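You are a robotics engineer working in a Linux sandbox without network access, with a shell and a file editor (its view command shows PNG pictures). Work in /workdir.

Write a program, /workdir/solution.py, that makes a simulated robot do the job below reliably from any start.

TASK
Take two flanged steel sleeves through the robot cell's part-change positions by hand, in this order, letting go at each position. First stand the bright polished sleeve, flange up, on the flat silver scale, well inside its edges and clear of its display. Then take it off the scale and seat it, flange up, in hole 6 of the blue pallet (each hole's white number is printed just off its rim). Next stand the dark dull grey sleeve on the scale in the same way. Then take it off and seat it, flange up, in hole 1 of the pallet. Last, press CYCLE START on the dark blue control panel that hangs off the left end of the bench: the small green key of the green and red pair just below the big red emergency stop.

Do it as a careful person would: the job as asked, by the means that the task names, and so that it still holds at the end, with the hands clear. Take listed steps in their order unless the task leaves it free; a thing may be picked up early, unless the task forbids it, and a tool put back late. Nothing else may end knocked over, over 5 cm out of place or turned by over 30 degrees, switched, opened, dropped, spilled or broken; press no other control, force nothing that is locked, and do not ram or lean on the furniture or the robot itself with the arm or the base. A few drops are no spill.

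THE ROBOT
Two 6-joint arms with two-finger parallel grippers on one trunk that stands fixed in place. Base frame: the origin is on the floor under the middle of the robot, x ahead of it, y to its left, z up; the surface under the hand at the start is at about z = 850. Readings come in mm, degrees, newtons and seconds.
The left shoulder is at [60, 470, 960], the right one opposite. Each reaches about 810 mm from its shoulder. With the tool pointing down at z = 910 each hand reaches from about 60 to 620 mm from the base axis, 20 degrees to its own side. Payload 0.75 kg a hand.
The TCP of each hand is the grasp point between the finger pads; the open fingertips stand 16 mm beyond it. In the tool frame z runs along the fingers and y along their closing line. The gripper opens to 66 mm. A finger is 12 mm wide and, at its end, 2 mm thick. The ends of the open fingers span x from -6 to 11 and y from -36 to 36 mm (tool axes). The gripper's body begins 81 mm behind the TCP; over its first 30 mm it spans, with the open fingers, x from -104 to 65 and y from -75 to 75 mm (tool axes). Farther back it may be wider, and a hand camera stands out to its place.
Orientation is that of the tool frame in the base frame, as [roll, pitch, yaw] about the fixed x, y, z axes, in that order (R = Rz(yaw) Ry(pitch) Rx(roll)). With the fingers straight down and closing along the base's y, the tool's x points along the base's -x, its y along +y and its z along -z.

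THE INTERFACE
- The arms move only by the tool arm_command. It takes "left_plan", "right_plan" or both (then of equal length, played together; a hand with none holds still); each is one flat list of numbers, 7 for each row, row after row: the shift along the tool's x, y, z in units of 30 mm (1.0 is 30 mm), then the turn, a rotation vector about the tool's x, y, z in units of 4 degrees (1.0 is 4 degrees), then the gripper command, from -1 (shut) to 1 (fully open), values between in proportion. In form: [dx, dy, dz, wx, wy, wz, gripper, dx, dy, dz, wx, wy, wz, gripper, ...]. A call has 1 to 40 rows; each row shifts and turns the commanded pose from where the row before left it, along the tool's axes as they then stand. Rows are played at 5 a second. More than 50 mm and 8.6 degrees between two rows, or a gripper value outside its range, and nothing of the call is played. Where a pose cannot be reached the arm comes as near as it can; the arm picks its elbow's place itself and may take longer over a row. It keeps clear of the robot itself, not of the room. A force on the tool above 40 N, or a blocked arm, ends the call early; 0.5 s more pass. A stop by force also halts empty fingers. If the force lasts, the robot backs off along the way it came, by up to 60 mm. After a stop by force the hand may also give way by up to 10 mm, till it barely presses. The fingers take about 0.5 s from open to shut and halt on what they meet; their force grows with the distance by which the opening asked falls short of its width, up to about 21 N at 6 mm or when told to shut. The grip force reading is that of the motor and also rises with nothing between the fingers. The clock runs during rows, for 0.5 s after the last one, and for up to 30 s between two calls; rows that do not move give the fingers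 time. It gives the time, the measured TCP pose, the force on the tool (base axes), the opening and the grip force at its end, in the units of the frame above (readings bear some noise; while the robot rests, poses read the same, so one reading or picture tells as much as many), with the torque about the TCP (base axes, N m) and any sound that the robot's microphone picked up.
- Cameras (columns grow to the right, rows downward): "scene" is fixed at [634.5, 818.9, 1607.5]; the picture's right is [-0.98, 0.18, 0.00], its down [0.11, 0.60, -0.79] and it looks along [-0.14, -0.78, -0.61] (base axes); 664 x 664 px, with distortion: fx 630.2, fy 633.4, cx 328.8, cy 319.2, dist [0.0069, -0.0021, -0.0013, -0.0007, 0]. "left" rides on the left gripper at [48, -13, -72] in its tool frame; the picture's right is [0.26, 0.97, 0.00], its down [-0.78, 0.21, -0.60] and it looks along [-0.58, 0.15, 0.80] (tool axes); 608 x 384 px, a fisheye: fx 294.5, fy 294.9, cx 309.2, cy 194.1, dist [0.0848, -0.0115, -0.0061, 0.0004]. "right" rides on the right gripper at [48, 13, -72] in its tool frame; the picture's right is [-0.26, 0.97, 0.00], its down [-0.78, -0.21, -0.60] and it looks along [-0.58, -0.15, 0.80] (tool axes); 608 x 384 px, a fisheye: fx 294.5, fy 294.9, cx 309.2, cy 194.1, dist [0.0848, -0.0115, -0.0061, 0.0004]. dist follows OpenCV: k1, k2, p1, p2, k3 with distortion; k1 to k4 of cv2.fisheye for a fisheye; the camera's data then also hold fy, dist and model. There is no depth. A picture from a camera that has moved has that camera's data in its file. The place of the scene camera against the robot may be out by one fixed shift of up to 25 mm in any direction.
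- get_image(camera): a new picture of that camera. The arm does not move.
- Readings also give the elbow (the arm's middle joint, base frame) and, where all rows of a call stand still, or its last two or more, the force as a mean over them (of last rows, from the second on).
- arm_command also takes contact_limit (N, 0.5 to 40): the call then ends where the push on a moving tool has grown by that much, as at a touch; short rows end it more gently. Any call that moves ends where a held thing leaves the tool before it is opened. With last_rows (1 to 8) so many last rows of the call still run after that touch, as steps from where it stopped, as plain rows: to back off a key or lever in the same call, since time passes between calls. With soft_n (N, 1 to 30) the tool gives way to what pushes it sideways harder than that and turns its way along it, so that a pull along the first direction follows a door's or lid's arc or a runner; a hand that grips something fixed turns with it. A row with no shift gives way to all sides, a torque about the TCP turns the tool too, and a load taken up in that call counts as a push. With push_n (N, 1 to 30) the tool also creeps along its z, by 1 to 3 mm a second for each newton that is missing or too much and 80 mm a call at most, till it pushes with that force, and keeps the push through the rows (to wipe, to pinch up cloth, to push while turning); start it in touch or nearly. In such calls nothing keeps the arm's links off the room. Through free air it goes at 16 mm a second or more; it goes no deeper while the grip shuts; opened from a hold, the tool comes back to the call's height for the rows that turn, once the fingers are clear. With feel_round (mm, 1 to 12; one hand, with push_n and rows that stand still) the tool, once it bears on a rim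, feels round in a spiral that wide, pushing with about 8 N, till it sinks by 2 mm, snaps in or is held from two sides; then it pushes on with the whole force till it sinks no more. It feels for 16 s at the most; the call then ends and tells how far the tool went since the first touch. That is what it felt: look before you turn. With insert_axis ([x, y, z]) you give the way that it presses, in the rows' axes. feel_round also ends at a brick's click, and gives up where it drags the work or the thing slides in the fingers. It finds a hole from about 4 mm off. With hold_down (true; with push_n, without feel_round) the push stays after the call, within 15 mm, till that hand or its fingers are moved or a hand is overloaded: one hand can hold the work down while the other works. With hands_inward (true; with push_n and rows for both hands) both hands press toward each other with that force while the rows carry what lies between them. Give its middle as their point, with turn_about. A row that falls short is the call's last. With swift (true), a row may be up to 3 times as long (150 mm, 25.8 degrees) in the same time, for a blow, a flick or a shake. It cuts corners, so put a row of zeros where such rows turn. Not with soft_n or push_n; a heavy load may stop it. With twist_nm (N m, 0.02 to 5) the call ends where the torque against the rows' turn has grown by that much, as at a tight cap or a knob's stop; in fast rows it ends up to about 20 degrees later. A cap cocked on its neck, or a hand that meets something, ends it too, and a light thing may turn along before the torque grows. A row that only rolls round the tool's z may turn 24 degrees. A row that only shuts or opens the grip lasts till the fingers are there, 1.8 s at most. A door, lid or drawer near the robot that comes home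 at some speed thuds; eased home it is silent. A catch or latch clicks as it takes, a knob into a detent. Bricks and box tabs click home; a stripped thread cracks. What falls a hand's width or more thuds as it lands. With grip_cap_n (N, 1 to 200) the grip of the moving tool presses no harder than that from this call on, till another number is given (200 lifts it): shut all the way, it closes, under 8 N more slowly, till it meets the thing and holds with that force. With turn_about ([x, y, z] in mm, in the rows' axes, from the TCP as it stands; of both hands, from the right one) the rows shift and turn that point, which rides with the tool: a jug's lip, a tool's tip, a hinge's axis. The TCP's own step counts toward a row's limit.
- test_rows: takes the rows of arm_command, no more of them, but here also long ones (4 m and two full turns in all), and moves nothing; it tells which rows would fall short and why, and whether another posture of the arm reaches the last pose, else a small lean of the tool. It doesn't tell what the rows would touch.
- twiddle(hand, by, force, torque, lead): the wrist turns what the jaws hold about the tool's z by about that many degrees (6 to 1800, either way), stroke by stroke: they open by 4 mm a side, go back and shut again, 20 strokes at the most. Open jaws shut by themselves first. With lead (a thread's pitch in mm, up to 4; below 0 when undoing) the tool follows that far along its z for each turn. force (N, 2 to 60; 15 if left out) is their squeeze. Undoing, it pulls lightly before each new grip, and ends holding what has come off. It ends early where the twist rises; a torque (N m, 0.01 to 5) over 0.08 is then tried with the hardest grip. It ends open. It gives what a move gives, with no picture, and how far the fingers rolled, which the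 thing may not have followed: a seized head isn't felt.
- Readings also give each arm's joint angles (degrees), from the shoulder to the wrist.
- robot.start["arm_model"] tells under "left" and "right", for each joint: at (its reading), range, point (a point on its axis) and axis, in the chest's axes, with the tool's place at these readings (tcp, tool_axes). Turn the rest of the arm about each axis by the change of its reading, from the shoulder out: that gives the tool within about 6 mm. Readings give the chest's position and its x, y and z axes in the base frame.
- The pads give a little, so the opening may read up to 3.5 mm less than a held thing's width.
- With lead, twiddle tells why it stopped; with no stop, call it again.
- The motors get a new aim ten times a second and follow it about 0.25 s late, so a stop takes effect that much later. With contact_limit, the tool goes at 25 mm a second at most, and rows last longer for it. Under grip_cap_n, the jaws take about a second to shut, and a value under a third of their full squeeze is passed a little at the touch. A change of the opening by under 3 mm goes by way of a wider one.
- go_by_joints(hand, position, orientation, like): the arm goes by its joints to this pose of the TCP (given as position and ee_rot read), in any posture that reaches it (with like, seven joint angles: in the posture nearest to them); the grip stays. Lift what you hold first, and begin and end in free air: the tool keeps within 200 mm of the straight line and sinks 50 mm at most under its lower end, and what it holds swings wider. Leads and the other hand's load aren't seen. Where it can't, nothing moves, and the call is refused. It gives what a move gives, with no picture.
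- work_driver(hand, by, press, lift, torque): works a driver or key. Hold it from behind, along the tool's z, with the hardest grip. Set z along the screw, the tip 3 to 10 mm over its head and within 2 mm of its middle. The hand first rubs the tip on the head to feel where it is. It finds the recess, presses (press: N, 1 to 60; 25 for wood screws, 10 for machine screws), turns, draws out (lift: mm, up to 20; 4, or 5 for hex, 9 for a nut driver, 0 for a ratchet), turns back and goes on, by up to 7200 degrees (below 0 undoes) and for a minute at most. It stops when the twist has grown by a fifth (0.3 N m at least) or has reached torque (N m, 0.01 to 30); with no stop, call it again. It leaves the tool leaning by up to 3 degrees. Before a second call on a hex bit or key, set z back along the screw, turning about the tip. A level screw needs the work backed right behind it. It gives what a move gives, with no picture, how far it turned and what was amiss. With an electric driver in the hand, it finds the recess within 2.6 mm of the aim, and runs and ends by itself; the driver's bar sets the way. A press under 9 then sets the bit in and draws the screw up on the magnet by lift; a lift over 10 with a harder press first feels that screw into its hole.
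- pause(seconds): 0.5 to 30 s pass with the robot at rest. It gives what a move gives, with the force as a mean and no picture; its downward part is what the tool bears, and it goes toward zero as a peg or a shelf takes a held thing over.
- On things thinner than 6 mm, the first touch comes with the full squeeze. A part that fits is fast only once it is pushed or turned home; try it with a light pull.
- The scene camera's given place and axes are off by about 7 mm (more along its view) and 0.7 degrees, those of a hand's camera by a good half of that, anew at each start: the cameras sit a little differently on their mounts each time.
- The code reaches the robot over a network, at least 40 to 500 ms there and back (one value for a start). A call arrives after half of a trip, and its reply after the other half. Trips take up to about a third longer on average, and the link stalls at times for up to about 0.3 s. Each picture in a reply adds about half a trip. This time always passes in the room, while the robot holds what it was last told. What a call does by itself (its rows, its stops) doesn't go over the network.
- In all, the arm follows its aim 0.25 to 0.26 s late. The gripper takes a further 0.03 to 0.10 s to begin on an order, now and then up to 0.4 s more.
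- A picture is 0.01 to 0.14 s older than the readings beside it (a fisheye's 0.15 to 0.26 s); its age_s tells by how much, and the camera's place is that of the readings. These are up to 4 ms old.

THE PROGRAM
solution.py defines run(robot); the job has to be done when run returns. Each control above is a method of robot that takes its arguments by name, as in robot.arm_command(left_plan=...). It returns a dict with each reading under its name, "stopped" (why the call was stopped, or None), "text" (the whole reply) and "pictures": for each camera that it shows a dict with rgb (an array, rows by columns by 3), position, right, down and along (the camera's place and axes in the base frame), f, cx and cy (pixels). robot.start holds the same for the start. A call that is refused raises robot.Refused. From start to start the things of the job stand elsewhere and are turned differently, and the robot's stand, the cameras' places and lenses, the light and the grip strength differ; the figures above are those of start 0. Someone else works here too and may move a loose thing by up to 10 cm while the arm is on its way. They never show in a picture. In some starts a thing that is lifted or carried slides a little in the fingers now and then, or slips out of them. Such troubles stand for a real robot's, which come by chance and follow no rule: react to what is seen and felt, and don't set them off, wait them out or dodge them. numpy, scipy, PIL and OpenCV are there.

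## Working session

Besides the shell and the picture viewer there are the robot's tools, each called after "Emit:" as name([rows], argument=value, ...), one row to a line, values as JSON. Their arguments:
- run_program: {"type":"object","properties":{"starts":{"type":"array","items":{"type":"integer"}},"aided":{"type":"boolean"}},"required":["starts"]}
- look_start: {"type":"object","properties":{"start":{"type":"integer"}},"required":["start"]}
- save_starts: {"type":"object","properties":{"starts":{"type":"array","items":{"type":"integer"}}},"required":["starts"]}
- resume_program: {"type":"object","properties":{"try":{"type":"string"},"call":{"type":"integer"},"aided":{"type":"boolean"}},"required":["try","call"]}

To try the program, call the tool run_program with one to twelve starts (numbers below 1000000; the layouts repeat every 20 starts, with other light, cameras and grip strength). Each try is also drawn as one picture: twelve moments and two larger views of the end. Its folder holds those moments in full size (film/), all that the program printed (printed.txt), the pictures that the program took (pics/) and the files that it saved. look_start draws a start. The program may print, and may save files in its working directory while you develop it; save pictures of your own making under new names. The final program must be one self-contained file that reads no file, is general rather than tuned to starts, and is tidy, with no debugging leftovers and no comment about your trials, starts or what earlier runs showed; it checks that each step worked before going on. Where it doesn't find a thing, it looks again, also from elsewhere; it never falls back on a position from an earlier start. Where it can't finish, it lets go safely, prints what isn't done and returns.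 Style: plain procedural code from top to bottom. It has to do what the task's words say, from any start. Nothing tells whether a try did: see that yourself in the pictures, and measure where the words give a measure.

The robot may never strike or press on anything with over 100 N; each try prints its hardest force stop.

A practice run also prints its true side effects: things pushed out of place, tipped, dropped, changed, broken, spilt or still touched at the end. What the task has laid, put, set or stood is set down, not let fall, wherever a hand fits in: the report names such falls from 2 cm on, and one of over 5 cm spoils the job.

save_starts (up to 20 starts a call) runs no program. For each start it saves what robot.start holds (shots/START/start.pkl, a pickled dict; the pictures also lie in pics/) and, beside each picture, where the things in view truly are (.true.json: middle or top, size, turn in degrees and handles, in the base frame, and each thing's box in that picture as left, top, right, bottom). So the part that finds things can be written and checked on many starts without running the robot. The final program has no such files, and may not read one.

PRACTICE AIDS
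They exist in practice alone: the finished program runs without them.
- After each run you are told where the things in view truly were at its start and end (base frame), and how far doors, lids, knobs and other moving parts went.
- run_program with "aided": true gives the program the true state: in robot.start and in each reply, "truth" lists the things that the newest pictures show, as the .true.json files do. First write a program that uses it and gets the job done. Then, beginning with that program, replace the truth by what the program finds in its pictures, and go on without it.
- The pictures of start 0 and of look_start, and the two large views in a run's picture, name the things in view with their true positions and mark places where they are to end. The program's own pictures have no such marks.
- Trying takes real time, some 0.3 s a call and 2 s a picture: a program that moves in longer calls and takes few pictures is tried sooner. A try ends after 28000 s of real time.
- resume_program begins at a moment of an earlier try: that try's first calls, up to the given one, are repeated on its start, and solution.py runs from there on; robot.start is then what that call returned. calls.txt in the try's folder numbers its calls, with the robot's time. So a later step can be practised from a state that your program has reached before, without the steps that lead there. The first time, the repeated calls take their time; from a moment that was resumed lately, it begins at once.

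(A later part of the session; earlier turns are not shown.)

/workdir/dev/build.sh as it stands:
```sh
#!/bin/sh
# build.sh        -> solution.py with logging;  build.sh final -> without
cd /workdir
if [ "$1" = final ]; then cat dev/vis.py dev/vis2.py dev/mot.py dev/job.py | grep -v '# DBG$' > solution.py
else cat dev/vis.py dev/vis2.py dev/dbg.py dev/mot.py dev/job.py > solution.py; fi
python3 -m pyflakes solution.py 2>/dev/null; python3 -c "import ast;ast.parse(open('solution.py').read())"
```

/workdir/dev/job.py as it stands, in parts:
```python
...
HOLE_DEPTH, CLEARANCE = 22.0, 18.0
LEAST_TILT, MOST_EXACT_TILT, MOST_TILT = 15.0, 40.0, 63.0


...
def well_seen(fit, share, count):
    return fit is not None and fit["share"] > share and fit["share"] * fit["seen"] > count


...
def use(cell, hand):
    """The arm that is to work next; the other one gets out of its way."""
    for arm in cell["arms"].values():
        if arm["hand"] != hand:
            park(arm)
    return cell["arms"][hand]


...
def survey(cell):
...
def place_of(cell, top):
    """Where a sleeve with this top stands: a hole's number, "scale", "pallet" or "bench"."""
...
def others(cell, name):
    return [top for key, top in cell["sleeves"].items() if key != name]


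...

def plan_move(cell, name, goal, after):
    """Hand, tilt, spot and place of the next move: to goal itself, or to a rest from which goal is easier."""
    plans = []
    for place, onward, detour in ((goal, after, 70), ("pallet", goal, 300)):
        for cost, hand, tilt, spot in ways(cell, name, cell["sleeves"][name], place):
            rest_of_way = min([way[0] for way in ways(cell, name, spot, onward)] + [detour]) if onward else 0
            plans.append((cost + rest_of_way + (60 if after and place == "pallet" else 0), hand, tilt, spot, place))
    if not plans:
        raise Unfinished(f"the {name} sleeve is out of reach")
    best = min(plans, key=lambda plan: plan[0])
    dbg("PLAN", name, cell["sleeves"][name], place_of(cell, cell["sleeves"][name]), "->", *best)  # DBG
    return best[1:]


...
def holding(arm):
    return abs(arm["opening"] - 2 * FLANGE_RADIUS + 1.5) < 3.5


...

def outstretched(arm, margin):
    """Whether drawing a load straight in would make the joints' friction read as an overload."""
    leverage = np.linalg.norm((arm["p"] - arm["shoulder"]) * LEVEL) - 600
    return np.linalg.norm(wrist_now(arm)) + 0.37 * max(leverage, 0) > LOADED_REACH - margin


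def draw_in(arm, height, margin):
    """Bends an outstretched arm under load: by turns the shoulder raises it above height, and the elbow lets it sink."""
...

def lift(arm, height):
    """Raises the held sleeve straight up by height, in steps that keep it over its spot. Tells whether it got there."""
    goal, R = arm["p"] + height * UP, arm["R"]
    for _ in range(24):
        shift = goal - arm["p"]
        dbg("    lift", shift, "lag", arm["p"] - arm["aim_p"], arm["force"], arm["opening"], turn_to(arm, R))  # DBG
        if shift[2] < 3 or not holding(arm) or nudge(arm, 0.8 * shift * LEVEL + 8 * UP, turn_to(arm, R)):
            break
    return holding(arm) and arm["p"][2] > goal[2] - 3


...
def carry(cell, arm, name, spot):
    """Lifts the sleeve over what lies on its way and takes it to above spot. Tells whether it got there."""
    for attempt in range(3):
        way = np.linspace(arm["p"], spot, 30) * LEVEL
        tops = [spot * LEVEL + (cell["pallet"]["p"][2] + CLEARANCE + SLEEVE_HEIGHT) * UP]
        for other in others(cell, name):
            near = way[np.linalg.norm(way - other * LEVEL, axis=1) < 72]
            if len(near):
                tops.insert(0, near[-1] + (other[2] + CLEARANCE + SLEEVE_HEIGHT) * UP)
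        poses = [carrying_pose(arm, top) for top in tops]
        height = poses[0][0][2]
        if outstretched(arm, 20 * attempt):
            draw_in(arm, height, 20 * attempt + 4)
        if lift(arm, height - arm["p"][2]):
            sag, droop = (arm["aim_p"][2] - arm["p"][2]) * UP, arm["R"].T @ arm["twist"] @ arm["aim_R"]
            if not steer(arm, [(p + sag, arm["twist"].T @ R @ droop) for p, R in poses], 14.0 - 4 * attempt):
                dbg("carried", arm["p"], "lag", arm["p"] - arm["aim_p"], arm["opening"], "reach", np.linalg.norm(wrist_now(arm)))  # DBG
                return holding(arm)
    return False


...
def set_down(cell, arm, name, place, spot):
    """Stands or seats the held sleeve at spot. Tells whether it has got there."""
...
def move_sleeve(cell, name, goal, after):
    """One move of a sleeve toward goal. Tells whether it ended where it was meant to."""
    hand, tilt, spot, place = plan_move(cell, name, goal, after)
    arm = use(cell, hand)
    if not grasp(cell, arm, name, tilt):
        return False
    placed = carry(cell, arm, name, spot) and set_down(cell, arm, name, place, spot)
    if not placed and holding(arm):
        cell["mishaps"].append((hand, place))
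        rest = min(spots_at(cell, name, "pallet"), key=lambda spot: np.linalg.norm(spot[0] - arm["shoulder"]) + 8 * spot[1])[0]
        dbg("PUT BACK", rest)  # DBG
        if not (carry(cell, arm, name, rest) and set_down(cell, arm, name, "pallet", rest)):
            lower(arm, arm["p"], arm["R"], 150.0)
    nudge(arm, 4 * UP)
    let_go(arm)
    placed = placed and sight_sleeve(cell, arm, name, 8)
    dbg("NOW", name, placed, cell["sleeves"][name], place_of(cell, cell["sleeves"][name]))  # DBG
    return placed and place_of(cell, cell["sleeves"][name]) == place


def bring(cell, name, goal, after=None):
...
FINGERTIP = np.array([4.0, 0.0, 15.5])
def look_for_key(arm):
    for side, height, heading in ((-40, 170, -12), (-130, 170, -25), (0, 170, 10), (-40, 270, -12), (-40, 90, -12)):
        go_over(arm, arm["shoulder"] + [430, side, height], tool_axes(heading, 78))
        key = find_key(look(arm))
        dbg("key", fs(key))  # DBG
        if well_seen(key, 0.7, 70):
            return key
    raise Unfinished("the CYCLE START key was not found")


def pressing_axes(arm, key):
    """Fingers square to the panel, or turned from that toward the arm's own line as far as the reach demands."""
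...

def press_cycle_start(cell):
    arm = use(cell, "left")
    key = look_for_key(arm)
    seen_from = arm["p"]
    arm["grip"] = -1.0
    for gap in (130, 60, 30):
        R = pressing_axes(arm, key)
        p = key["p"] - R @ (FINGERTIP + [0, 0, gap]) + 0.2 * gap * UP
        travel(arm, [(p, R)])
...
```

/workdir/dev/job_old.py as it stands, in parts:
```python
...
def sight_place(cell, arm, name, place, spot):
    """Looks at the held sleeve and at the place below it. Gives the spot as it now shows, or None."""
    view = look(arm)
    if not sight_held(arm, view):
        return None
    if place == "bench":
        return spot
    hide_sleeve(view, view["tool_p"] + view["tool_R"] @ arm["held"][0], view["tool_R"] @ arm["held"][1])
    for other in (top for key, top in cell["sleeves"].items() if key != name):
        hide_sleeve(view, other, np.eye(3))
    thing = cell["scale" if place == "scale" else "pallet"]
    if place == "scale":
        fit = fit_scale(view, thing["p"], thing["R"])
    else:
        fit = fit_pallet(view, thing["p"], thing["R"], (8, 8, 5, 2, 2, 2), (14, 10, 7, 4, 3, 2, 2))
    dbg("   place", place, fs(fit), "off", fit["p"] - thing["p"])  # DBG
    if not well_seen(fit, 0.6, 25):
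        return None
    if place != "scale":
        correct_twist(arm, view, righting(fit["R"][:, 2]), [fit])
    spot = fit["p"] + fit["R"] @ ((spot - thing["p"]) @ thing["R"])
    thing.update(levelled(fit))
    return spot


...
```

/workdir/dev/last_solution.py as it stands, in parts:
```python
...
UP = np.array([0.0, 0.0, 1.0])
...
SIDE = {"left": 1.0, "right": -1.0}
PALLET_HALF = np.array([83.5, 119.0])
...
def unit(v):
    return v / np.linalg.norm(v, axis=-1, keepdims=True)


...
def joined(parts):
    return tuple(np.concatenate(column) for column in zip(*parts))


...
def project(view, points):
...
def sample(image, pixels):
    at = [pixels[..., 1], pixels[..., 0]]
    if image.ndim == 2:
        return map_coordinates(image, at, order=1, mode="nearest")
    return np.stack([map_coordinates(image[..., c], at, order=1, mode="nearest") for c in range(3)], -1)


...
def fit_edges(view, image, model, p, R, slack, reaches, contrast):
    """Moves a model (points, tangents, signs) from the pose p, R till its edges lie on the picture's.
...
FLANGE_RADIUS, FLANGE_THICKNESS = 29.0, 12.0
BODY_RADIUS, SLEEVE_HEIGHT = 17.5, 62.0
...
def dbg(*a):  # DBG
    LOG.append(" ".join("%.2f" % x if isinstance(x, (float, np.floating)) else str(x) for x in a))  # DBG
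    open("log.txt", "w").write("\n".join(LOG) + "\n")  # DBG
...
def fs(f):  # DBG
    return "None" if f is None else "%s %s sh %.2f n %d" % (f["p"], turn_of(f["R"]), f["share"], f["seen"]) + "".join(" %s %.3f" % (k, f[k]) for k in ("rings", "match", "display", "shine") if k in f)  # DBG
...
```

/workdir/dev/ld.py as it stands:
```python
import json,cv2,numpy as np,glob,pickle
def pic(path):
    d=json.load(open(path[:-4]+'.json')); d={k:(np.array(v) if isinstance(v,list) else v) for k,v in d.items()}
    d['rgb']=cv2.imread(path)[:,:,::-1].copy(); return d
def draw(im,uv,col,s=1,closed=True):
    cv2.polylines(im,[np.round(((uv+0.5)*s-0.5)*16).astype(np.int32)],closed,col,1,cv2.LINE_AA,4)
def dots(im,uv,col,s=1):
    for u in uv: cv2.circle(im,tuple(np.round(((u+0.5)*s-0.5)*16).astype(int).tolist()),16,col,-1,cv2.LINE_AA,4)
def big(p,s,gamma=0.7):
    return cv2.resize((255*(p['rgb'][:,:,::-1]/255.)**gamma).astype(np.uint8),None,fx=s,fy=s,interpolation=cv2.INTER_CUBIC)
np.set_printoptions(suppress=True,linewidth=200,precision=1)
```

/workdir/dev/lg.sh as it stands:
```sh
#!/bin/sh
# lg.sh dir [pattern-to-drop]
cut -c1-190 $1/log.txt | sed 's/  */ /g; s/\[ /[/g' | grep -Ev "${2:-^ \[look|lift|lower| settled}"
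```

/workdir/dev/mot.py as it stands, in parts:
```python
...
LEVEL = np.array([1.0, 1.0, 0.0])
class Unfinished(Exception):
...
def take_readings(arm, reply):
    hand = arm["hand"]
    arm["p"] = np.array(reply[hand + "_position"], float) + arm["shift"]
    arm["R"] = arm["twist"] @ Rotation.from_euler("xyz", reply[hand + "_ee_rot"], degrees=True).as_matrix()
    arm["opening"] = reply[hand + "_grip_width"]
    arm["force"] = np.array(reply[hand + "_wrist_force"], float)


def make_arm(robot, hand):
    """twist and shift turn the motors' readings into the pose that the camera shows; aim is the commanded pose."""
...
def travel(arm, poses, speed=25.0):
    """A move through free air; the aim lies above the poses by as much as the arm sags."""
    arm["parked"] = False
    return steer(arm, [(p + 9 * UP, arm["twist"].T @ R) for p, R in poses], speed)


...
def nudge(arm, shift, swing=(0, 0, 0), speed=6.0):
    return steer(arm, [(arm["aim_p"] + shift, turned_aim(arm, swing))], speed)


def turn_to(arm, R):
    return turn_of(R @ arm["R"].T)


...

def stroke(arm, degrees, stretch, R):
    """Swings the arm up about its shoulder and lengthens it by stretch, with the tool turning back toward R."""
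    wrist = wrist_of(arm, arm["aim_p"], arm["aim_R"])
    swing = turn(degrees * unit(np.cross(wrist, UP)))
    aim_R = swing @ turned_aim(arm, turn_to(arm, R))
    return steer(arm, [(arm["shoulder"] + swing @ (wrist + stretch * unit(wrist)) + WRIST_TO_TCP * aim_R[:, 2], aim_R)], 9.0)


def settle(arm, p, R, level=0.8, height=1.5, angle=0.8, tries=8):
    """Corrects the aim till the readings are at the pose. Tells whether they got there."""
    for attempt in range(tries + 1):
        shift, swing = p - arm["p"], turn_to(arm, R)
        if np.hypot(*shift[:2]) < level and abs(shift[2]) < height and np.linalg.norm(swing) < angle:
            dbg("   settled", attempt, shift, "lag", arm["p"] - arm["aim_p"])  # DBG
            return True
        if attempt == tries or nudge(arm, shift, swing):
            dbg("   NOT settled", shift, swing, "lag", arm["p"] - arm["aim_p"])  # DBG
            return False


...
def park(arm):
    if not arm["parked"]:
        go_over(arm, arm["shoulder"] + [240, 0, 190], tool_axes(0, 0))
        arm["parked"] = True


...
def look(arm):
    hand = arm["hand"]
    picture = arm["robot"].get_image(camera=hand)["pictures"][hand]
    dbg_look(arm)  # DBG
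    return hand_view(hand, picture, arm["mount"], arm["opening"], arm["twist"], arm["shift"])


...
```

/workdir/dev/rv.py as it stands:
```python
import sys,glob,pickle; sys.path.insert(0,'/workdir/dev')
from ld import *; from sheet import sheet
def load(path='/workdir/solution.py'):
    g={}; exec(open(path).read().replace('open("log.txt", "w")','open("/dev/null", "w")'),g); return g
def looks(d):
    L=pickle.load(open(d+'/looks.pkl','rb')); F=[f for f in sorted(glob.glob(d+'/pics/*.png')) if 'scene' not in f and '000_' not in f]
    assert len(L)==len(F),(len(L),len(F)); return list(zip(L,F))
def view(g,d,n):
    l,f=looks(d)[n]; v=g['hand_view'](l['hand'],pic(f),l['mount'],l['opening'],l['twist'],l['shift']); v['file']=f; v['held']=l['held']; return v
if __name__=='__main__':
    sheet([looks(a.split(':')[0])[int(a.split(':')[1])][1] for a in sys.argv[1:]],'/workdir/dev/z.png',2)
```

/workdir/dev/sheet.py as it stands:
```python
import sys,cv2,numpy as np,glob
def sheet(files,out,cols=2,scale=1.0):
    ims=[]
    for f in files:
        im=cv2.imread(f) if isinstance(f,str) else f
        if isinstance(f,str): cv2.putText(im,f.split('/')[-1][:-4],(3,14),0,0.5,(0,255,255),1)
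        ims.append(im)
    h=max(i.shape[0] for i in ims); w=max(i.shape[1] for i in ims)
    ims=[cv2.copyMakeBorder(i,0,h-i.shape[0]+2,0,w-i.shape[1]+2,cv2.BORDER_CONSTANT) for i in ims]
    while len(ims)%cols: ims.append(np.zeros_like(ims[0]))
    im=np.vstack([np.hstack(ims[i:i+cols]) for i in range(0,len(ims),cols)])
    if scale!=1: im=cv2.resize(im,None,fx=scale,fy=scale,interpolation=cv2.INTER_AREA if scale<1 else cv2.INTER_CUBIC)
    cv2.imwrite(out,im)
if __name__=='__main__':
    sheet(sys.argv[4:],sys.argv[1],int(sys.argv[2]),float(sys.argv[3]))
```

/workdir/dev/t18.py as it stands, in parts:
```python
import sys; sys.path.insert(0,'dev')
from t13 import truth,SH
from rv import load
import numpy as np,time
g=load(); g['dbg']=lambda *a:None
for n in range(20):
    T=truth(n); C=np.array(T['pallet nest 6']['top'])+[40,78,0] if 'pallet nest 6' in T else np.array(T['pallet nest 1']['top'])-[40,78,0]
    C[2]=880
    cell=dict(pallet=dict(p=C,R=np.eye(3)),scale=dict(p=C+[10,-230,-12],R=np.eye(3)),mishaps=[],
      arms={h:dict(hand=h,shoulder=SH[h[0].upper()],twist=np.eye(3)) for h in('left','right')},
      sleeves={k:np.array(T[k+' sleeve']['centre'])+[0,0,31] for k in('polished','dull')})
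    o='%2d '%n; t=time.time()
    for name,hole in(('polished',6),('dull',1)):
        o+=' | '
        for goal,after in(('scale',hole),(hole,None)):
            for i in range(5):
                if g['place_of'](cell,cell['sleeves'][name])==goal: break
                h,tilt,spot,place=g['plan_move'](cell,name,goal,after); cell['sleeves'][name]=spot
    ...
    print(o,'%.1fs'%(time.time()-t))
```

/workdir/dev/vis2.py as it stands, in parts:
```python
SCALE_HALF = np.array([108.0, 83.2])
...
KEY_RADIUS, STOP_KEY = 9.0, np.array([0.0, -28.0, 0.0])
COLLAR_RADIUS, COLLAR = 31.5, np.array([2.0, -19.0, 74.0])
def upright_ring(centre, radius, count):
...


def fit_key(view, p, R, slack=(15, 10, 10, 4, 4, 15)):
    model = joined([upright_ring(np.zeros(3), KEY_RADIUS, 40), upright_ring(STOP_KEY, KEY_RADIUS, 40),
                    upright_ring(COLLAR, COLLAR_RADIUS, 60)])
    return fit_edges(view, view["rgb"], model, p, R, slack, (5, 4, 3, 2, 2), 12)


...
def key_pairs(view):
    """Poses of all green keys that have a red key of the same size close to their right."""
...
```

```bash
cd /workdir && dev/lg.sh runs/008_start9 | tail -42 | cut -c1-170; tail -32 runs/008_start9/calls.txt | cut -c1-150 | head -40
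```

```text
pallet right [333.1 109.6 886.2] [3.3 2.2 -2.6] sh 0.77 n 226
scale [352.4 -129.9 871.6] [-0.2 -1.3 -0.1] sh 0.92 n 189 match 0.800 display 0.022
twist right [-3.3 -2.2 2.6] shift [0. 0. 0.]
pallet left [333.3 76.7 882.7] [-2.4 -0.4 -2.1] sh 0.82 n 264
twist left [2.4 0.4 2.1] shift [0.8 14.5 1.5]
 flange [488.4 112.5 907.5] [-1.5 -2.3 -0.1] sh 0.73 n 238 rings 0.740 shine -0.459
 flange [361.9 185. 942.2] [-2.5 0.4 -0.1] sh 0.81 n 233 rings 0.739 shine 0.031
 flange [488.5 116.8 916. ] [-0.8 1.4 -0.1] sh 0.73 n 234 rings 0.822 shine -0.351
 flange [377.9 178.9 923. ] [-0.7 0.5 -0.1] sh 0.69 n 236 rings 0.789 shine -0.025
 flange [488.3 113.6 913.6] [-1.1 -0.9 0. ] sh 0.75 n 235 rings 0.778 shine -0.462
contrast -0.82
PLAN polished [377.9 178.9 923. ] 1 -> 66.42 left 36.00 [346.4 -102.8 933.6] scale
 sight [380.9 185.1 925.1] [0.6 -1.6 0.3] sh 0.83 n 223 off [3. 6.2 2. ]
 align 1 [339.6 105.3 884.2] [0.3 0.3 1.1] sh 1.00 n 144 off [4.2 4.7 3. ]
 sight [377.1 180.8 921.2] [-0. -0.2 0.3] sh 0.94 n 236 off [1.6 1.9 0.1]
grasp off [-1.5 0.3 -0.7] reach 334.83
opening 55.70
carried [346.5 -99.1 968.2] lag [0.2 4.3 -11.7] 55.40 reach 554.90
 held [346.1 -97. 968.7] [-1.5 -1.6 -20.3] sh 0.96 n 204 tool [1.1 0.5 -2.2]
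 align scale [346.7 -121.2 875.7] [0.8 0.6 -0.7] sh 0.76 n 71 off [-5.7 8.6 4.1]
short -8.98
 sight [344.9 -106.7 923.9] [-0.5 1. -0.3] sh 0.80 n 236 off [-1.6 -3.9 -9.7]
 align scale [348. -137.6 863.6] [-0.5 0.6 -1.3] sh 0.90 n 131 off [-4.4 -7.8 -8. ]
NOW polished True [350.6 -98.3 931.9] scale
PLAN polished [350.6 -98.3 931.9] scale -> 25.00 right 15.00 [295.3 22.6 921.2] 6
 sight [345. -94.4 931. ] [1. -0.7 -0. ] sh 0.68 n 225 off [-5.6 3.9 -0.9]
 align scale [345.7 -131.7 870.1] [0.3 -0.1 -0.5] sh 0.91 n 94 off [-6.8 -1.9 -1.5]
 sight [351.5 -94.7 932. ] [-0.4 -0.1 -0. ] sh 0.87 n 239 off [1. -0.3 -0.1]
grasp off [0.5 -0.2 -0.5] reach 440.97
opening 56.60
STOPPED stopped in row 9 (right hand): the held thing left the tool; the commanded pose is now the [320.4 -20.4 967.9] [11.2 19.1 1.2]
NOW polished False [351.4 -94.5 932. ] scale
pallet scene [336.6 99.7 879.2] [-0.5 -0.1 -0.1] sh 1.00 n 276
pallet right [338.7 100.8 879.9] [-0.7 0.8 0.1] sh 1.00 n 238
scale [357.4 -127.5 875. ] [-0.3 -0.8 -0.4] sh 0.91 n 193 match 0.779 display 0.026
twist right [-3.2 -2.2 2.4] shift [6.8 1.9 1.5]
pallet left [339.9 93.9 880.8] [-0.4 0.5 -1. ] sh 1.00 n 247
twist left [2.5 0.5 1.9] shift [7.3 16.7 2.8]
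 flange [486.8 119.2 919.4] [-0.9 -1.1 -0.1] sh 0.73 n 237 rings 0.741 shine -0.451
 flange [494.4 118.9 917.4] [-0.9 1.6 -0.1] sh 0.70 n 236 rings 0.828 shine -0.354
 flange [496.8 120.2 915.3] [-0.7 -0.1 0. ] sh 0.68 n 168 rings 0.778 shine -0.221
 flange [492.5 117.1 914.3] [-0.6 -0.3 0.2] sh 0.77 n 237 rings 0.809 shine -0.451
58 133.7 s arm_command
59 135.2 s arm_command
60 136.7 s arm_command
61 138.2 s arm_command
62 139.8 s arm_command
63 141.3 s arm_command
64 142.8 s arm_command
65 145.4 s arm_command
66 146.7 s arm_command
67 148.6 s arm_command
68 151.3 s arm_command
69 153.8 s arm_command
70 160.6 s arm_command
71 160.9 s get_image
72 161.5 s get_image
73 169.1 s arm_command
74 169.5 s get_image
75 175.2 s arm_command
76 175.6 s get_image
77 180.5 s arm_command
78 185.4 s arm_command
79 186.0 s get_image
80 192.1 s arm_command
81 192.5 s get_image
82 195.2 s arm_command
83 195.6 s get_image
84 199.4 s arm_command
85 199.8 s get_image
86 203.8 s arm_command
87 204.2 s get_image
88 208.9 s arm_command
89 209.4 s get_image
```

```bash
cd /workdir && ls runs/008_start9/pics/*.png | xargs -n1 basename | tr '\n' ' '; ls runs/008_start9/film; sed -n 62,66p runs/008_start9/calls.txt; python3 - <<'E'
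import sys,glob; sys.path.insert(0,'dev')
from sheet import sheet
import cv2
F=sorted(glob.glob('runs/008_start9/pics/*.png'))
sc=[f for f in F if 'scene' in f][-1]; r=[f for f in F if 'right' in f][-1]
a=cv2.imread(sc)[170:362,200:504]
sheet([cv2.resize(a,None,fx=2,fy=2,interpolation=cv2.INTER_CUBIC),r],'dev/z.png',2)
E
```

```text
000_left.png 000_right.png 000_scene.png 001_scene.png 002_scene.png 005_right.png 008_right.png 012_left.png 015_left.png 017_left.png 020_left.png 024_left.png 041_left.png 060_left.png 064_right.png 070_right.png 091_scene.png 092_scene.png 094_right.png 097_right.png 101_left.png 103_left.png 105_left.png 108_left.png 110_left.png 113_left.png 00_0s.png
01_9s.png
02_20s.png
03_47s.png
04_65s.png
05_80s.png
06_96s.png
07_120s.png
08_146s.png
09_162s.png
10_186s.png
11_210s.png
62 139.8 s arm_command
63 141.3 s arm_command
64 142.8 s arm_command
65 145.4 s arm_command
66 146.7 s arm_command
```

View /workdir/dev/z.png

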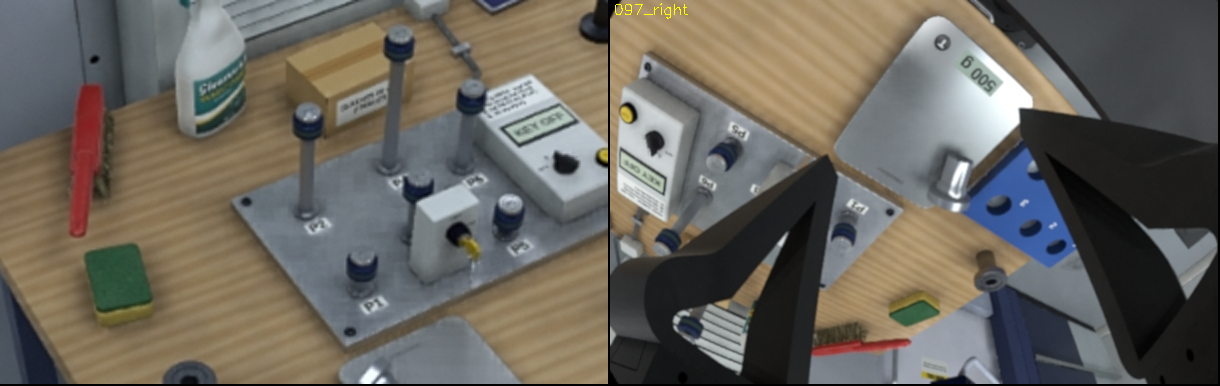

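```bash
cd /workdir && dev/lg.sh runs/008_start8 '^ \[look|lift|lower' | grep -A60 '^key ' | head -48 | cut -c1-150; echo; dev/lg.sh runs/008_start0 '^ \[look|lift|lower' | grep -A60 '^key ' | head -12 | cut -c1-150; python3 dev/rv.py runs/008_start8:-1 runs/008_start8:-2 runs/008_start8:-3 runs/008_start8:-4
```

```text
key [813.8 366.8 1117.9] [-2.6 -2.2 -28.6] sh 0.94 n 140
 settled 2 [-0. -0.3 -1.9] lag [-5.1 7. 9. ]
key 130 [821.8 367.6 1113.9] [-3.2 -4.1 -29.6] sh 0.87 n 127 off [8. 0.8 -4. ]
 settled 1 [-1.3 -0.1 1.3] lag [-3.1 7.1 4.4]
key 60 [823.8 370.9 1114.2] [-4.3 -1.4 -27.8] sh 0.70 n 84 off [2.1 2.3 3. ]
 settled 1 [0.8 0.2 -3.7] lag [-4. 6.8 9. ]
key 30 [823. 373.4 1116.9] [-1.8 3.5 -26. ] sh 0.90 n 80 off [-1.4 -0.1 -0.4]
 NOT settled [-1. -0.9 4.3] [0.2 -0.4 -0.1] lag [5.3 6.5 -31.2]
 press [-4.4 -1. 9.9] lag [31.5 7.2 -1.1] [8.5 1.7 2.8]
 press [1.1 -0.9 8.8] lag [29.1 7.8 -1.5] [7.5 1.2 -4.7]
 press [6.1 -0.9 7.5] lag [23.3 8.4 -1.8] [5.4 0.6 -8.8]
 press [11.1 0.7 6.8] lag [14. 7.4 -2.5] [3. 1.9 -14.3]
 press [13.8 0.9 6.5] lag [3.5 6.7 -3.8] [-1.1 0.9 -13. ]
 press [12.1 1.4 4.2] lag [-4.5 5.6 -3. ] [-3.2 0.2 -27.7]
 press [5.9 1.5 3.4] lag [-6.7 4.5 -3.6] [-4.6 -0.2 -8.8]
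 press [2.9 1.3 2.7] lag [-7.8 3.6 -4.4] [-5. -1.4 -28.1]
SOUND heard: click
 press [2.2 1.7 1.5] lag [-9.2 2.3 -4.7] [-5.9 -1.4 -36.1]
STOPPED stopped in row 2 (left hand): the force on the tool passed its limit at 41 N (the readings [806.3 376. 1120.2] [9.7 -1. 2.4]
SOUND heard: click, click, click, click

key [824.7 375.6 1121.2] [1.2 -3.3 -25.3] sh 0.94 n 140
 settled 1 [-0. -0.4 -1.8] lag [-3.2 5.4 4.6]
key 130 [832.2 375.9 1122.4] [1.5 -3.9 -24.8] sh 0.84 n 140 off [7.6 0.3 1.2]
 settled 1 [-0.2 -0.2 -1.4] lag [-2.4 5.2 5.7]
key 60 [832.8 374.3 1121.9] [1.7 -4.8 -24. ] sh 0.64 n 94 off [0.4 -2.5 -1.8]
```

View /workdir/dev/z.png

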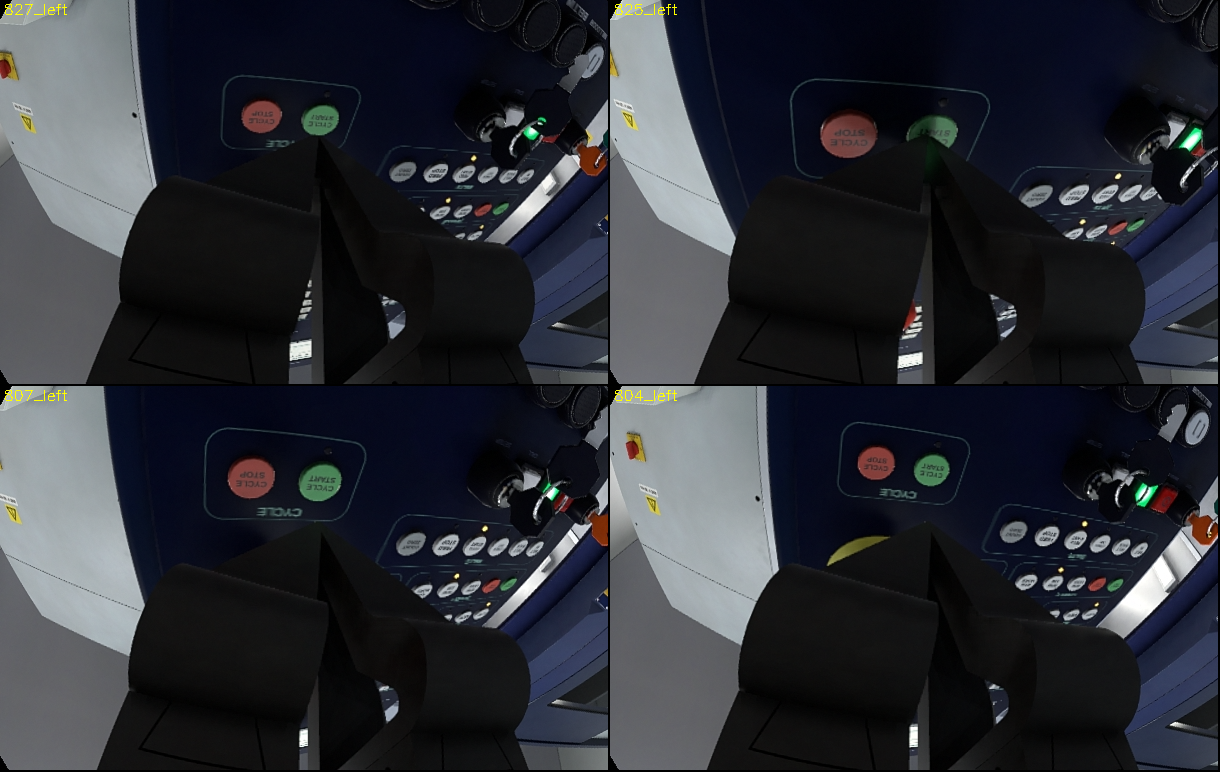

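```bash
cd /workdir && python3 - <<'E'
import re
m=open('dev/mot.py').read()
a=m.index('def stroke('); b=m.index('def settle(')
m=m[:a]+m[b:]
m=m.replace('''    arm["force"] = np.array(reply[hand + "_wrist_force"], float)
''','''    arm["force"] = np.array(reply[hand + "_wrist_force"], float)
    arm["clicked"] = any(line.startswith("heard") and "click" in line for line in reply["text"].splitlines())
''')
open('dev/mot.py','w').write(m)

v=open('dev/vis2.py').read()
v=v.replace('''def fit_key(view, p, R, slack=(15, 10, 10, 4, 4, 15)):
    model = joined([upright_ring(np.zeros(3), KEY_RADIUS, 40), upright_ring(STOP_KEY, KEY_RADIUS, 40),
                    upright_ring(COLLAR, COLLAR_RADIUS, 60)])
    return fit_edges(view, view["rgb"], model, p, R, slack, (5, 4, 3, 2, 2), 12)
''','''def fit_key(view, p, R, close=False):
    parts = [upright_ring(np.zeros(3), KEY_RADIUS, 40), upright_ring(STOP_KEY, KEY_RADIUS, 40)]
    if not close:
        parts.append(upright_ring(COLLAR, COLLAR_RADIUS, 60))
    slack = (10, 8, 8, 4, 1, 1) if close else (15, 10, 10, 4, 4, 15)
    return fit_edges(view, view["rgb"], joined(parts), p, R, slack, (5, 4, 3, 2, 2), 12)
''')
open('dev/vis2.py','w').write(v)

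j=open('dev/job.py').read()
j=j.replace('15.0, 40.0, 63.0\n','15.0, 40.0, 60.0\n# Farther out than this the shoulder hardly raises a sleeve, so it is first slid nearer.\nLIFTING_RANGE = 650.0\n')
a=j.index('def outstretched('); b=j.index('def lift(')
j=j[:a]+'''def slide(cell, arm, name, spot):
    """Slides the gripped sleeve along the bench, which bears its weight. Tells whether it is still in the fingers."""
    top, R = cell["sleeves"][name], arm["R"]
    goal = arm["p"] + spot - top
    for _ in range(14):
        shift = (goal - arm["p"]) * LEVEL
        dbg("    slide", shift, "lag", arm["p"] - arm["aim_p"], arm["force"], arm["opening"], turn_to(arm, R))  # DBG
        if np.linalg.norm(shift) < 6 or not holding(arm):
            break
        easing = (arm["p"][2] + 12 - arm["aim_p"][2]) * UP
        nudge(arm, shift * min(1.0, 22 / np.linalg.norm(shift)) + easing, turn_to(arm, R), 4.0)
    cell["sleeves"][name] = spot + (arm["p"] - goal) * LEVEL
    return holding(arm)


'''+j[b:]
j=j.replace('''        if outstretched(arm, 20 * attempt):
            draw_in(arm, height, 20 * attempt + 4)
''','')
j=j.replace('''        height = poses[0][0][2]
        if lift(arm, height - arm["p"][2]):''','''        if lift(arm, poses[0][0][2] - arm["p"][2]):''')
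j=j.replace('''def plan_move(cell''','''def room_around(cell, name, top):
    """The gap between a sleeve that stands on the bench and the pallet, the scale or the other sleeve."""
    gaps = [np.linalg.norm((top - other) * LEVEL) - 2 * FLANGE_RADIUS - 15 for other in others(cell, name)]
    for thing, half in ((cell["pallet"], PALLET_HALF), (cell["scale"], SCALE_HALF)):
        gaps.append(np.linalg.norm(np.maximum(np.abs((top - thing["p"]) @ thing["R"])[:2] - half, 0)) - BODY_RADIUS)
    return min(gaps)


def slid_nearer(cell, name, arm):
    """Where a sleeve that is too far out for lifting can be slid to, or None."""
    top = cell["sleeves"][name]
    inward = (arm["shoulder"] - top) * LEVEL
    if place_of(cell, top) != "bench" or np.linalg.norm(inward) < LIFTING_RANGE:
        return None
    length = 0.0
    while np.linalg.norm(inward) - length > LIFTING_RANGE - 50 and room_around(cell, name, top + (length + 5) * unit(inward)) > 18:
        length += 5
    return top + length * unit(inward) if length > 15 else None


def plan_move(cell''')
j=j.replace('''    best = min(plans, key=lambda plan: plan[0])
    dbg("PLAN", name, cell["sleeves"][name], place_of(cell, cell["sleeves"][name]), "->", *best)  # DBG
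    return best[1:]
''','''    _, hand, tilt, spot, place = min(plans, key=lambda plan: plan[0])
    nearer = slid_nearer(cell, name, cell["arms"][hand])
    dbg("PLAN", name, cell["sleeves"][name], place_of(cell, cell["sleeves"][name]), "->", hand, tilt, spot, place, nearer)  # DBG
    return (hand, tilt, spot, place) if nearer is None else (hand, tilt, nearer, "bench")
''')
j=j.replace('''    placed = carry(cell, arm, name, spot) and set_down(cell, arm, name, place, spot)
''','''    if place == "bench":
        placed = slide(cell, arm, name, spot)
    else:
        placed = carry(cell, arm, name, spot) and set_down(cell, arm, name, place, spot)
''')
a=j.index('def press_cycle_start(')
j=j[:a]+'''def sight_key(arm, key):
    """The key's pose, seen anew from close by, or None."""
    view = look(arm)
    starts = [key["p"]] + [p for p, _ in key_pairs(view) if np.linalg.norm(p - key["p"]) < 40]
    fit = max((fit_key(view, p, key["R"], close=True) for p in starts), key=lambda f: f["share"] * f["seen"])
    dbg("   key", fs(fit), "off", fit["p"] - key["p"])  # DBG
    red, green, _ = sample(view["rgb"], project(view, upright_ring(fit["p"], 1, 12)[0])).mean(0)
    return dict(p=fit["p"], R=key["R"]) if well_seen(fit, 0.7, 45) and green > red else None


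def advance(arm, goal, R, step):
    """Takes the tool along its fingers as far as goal, steering onto the line through it, and ends early at a click.

    Steady steps keep each joint turning one way, so that its friction does not make the tool hunt."""
    for _ in range(25):
        off = (goal - arm["p"]) @ R
        dbg("    advance", off, "lag", (arm["p"] - arm["aim_p"]) @ R, arm["force"] @ R)  # DBG
        if off[2] < 1:
            return True
        if nudge(arm, R @ [*np.clip(0.7 * off[:2], -2 * step, 2 * step), step], 0.5 * turn_to(arm, R)) or arm["clicked"]:
            break
    return False


def press_key(arm, key):
    """One approach to the key with the shut fingers. Tells whether it clicked."""
    R = pressing_axes(arm, key)
    arm["grip"] = -1.0
    travel(arm, [(key["p"] - R @ (FINGERTIP + [0, 0, gap]) + rise * UP, R) for gap, rise in ((170, 15), (120, 0))])
    for gap, step in ((70, 12.0), (32, 7.0), (7, 4.0)):
        key = sight_key(arm, key)
        if key is None or not advance(arm, key["p"] - R @ (FINGERTIP + [0, 0, gap]), R, step):
            return False
    if np.hypot(*((key["p"] - arm["p"]) @ R - FINGERTIP)[:2]) > 4.5:
        return False
    advance(arm, key["p"] - R @ (FINGERTIP - [0, 0, 7]), R, 1.6)
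    clicked = arm["clicked"]
    if clicked:
        nudge(arm, 1.5 * R[:, 2])
    return clicked


def press_cycle_start(cell):
    arm = use(cell, "left")
    for _ in range(5):
        clicked = press_key(arm, look_for_key(arm))
        dbg("clicked", clicked)  # DBG
        nudge(arm, -25 * arm["R"][:, 2])
        nudge(arm, -110 * arm["R"][:, 2], speed=15.0)
        if clicked:
            return
    raise Unfinished("CYCLE START did not click")


def run(robot):
    cell = dict(robot=robot, arms={hand: make_arm(robot, hand) for hand in SIDE}, scene_shift=np.zeros(3),
                sleeves={}, mishaps=[])
    try:
        survey(cell)
        for name, hole in (("polished", 6), ("dull", 1)):
            bring(cell, name, "scale", hole)
            bring(cell, name, hole)
        press_cycle_start(cell)
    except Unfinished as reason:
        print("Not done:", reason)
        return
    for arm in cell["arms"].values():
        park(arm)
'''
j=j.replace('''    for side, height, heading in ((-40, 170, -12)''','''    arm["grip"] = 1.0
    for side, height, heading in ((-40, 170, -12)''')
open('dev/job.py','w').write(j)
E
dev/build.sh; python3 dev/t18.py | cut -c1-150 | head -8; python3 - <<'E'
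import pickle
s=pickle.load(open('/workdir/shots/0/start.pkl','rb')); print(s.keys()); print(s.get('text','NO TEXT')[:200])
E
```

```text
 0  | l15>pallet(0,-39) r15>scale(0,0) r15>6  | l46>bench(209,103) l23>pallet(0,39) r29>scale(0,0) r29>pallet(0,39) l15>1  1.0s
 1  | l15>pallet(0,-39) r15>scale(0,0) r15>6  | l59>bench(195,53) l23>pallet(0,39) r31>scale(0,0) r31>pallet(0,39) l15>1  1.1s
 2  | l23>pallet(0,-39) r15>scale(0,0) r15>6  | l60>bench(164,86) l22>pallet(0,39) r16>scale(0,0) r31>1  0.9s
 3  | l15>pallet(0,-39) r15>scale(0,0) r15>6  | l41>bench(209,78) l23>pallet(0,39) r27>scale(0,0) r27>pallet(0,39) l15>1  0.7s
 4  | l15>pallet(0,39) r15>scale(0,0) r15>6  | l31>pallet(0,39) r15>scale(0,0) r25>1  0.6s
 5  | l17>pallet(0,-39) r15>scale(0,0) r15>6  | l51>bench(150,79) l23>pallet(0,0) r24>scale(0,0) r24>pallet(0,0) l15>1  0.7s
 6  | l15>pallet(0,-39) r30>scale(0,0) r15>6  | l56>bench(160,33) l22>pallet(40,-39) r36>scale(0,0) r36>pallet(40,-39) l15>1  0.6s
 7  | l20>pallet(0,-39) r15>scale(0,0) r15>6  | l44>bench(155,102) l22>pallet(0,39) r30>scale(0,0) r30>pallet(0,39) l15>1  0.7s
dict_keys(['stopped', 'text', 'time', 'left_position', 'left_ee_rot', 'left_wrist_force', 'left_ft_torque', 'left_grip_width', 'left_finger_force', 'left_joint angles', 'left_elbow', 'right_position', 'right_ee_rot', 'right_wrist_force', 'right_ft_torque', 'right_grip_width', 'right_finger_force', 'right_joint angles', 'right_elbow', 'chest position', 'chest axes', 'pictures', 'arm_model'])
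time: 0.0
left_position: [300.8, 470.3, 1158.2]
left_ee_rot: [179.9, -0.2, 179.9]
left_wrist_force: [0.0, -0.1, 0.0]
left_ft_torque: [0.0, 0.07, 0.01]
left_grip_width: 66.1
left_finger_force: 0.1
left
```

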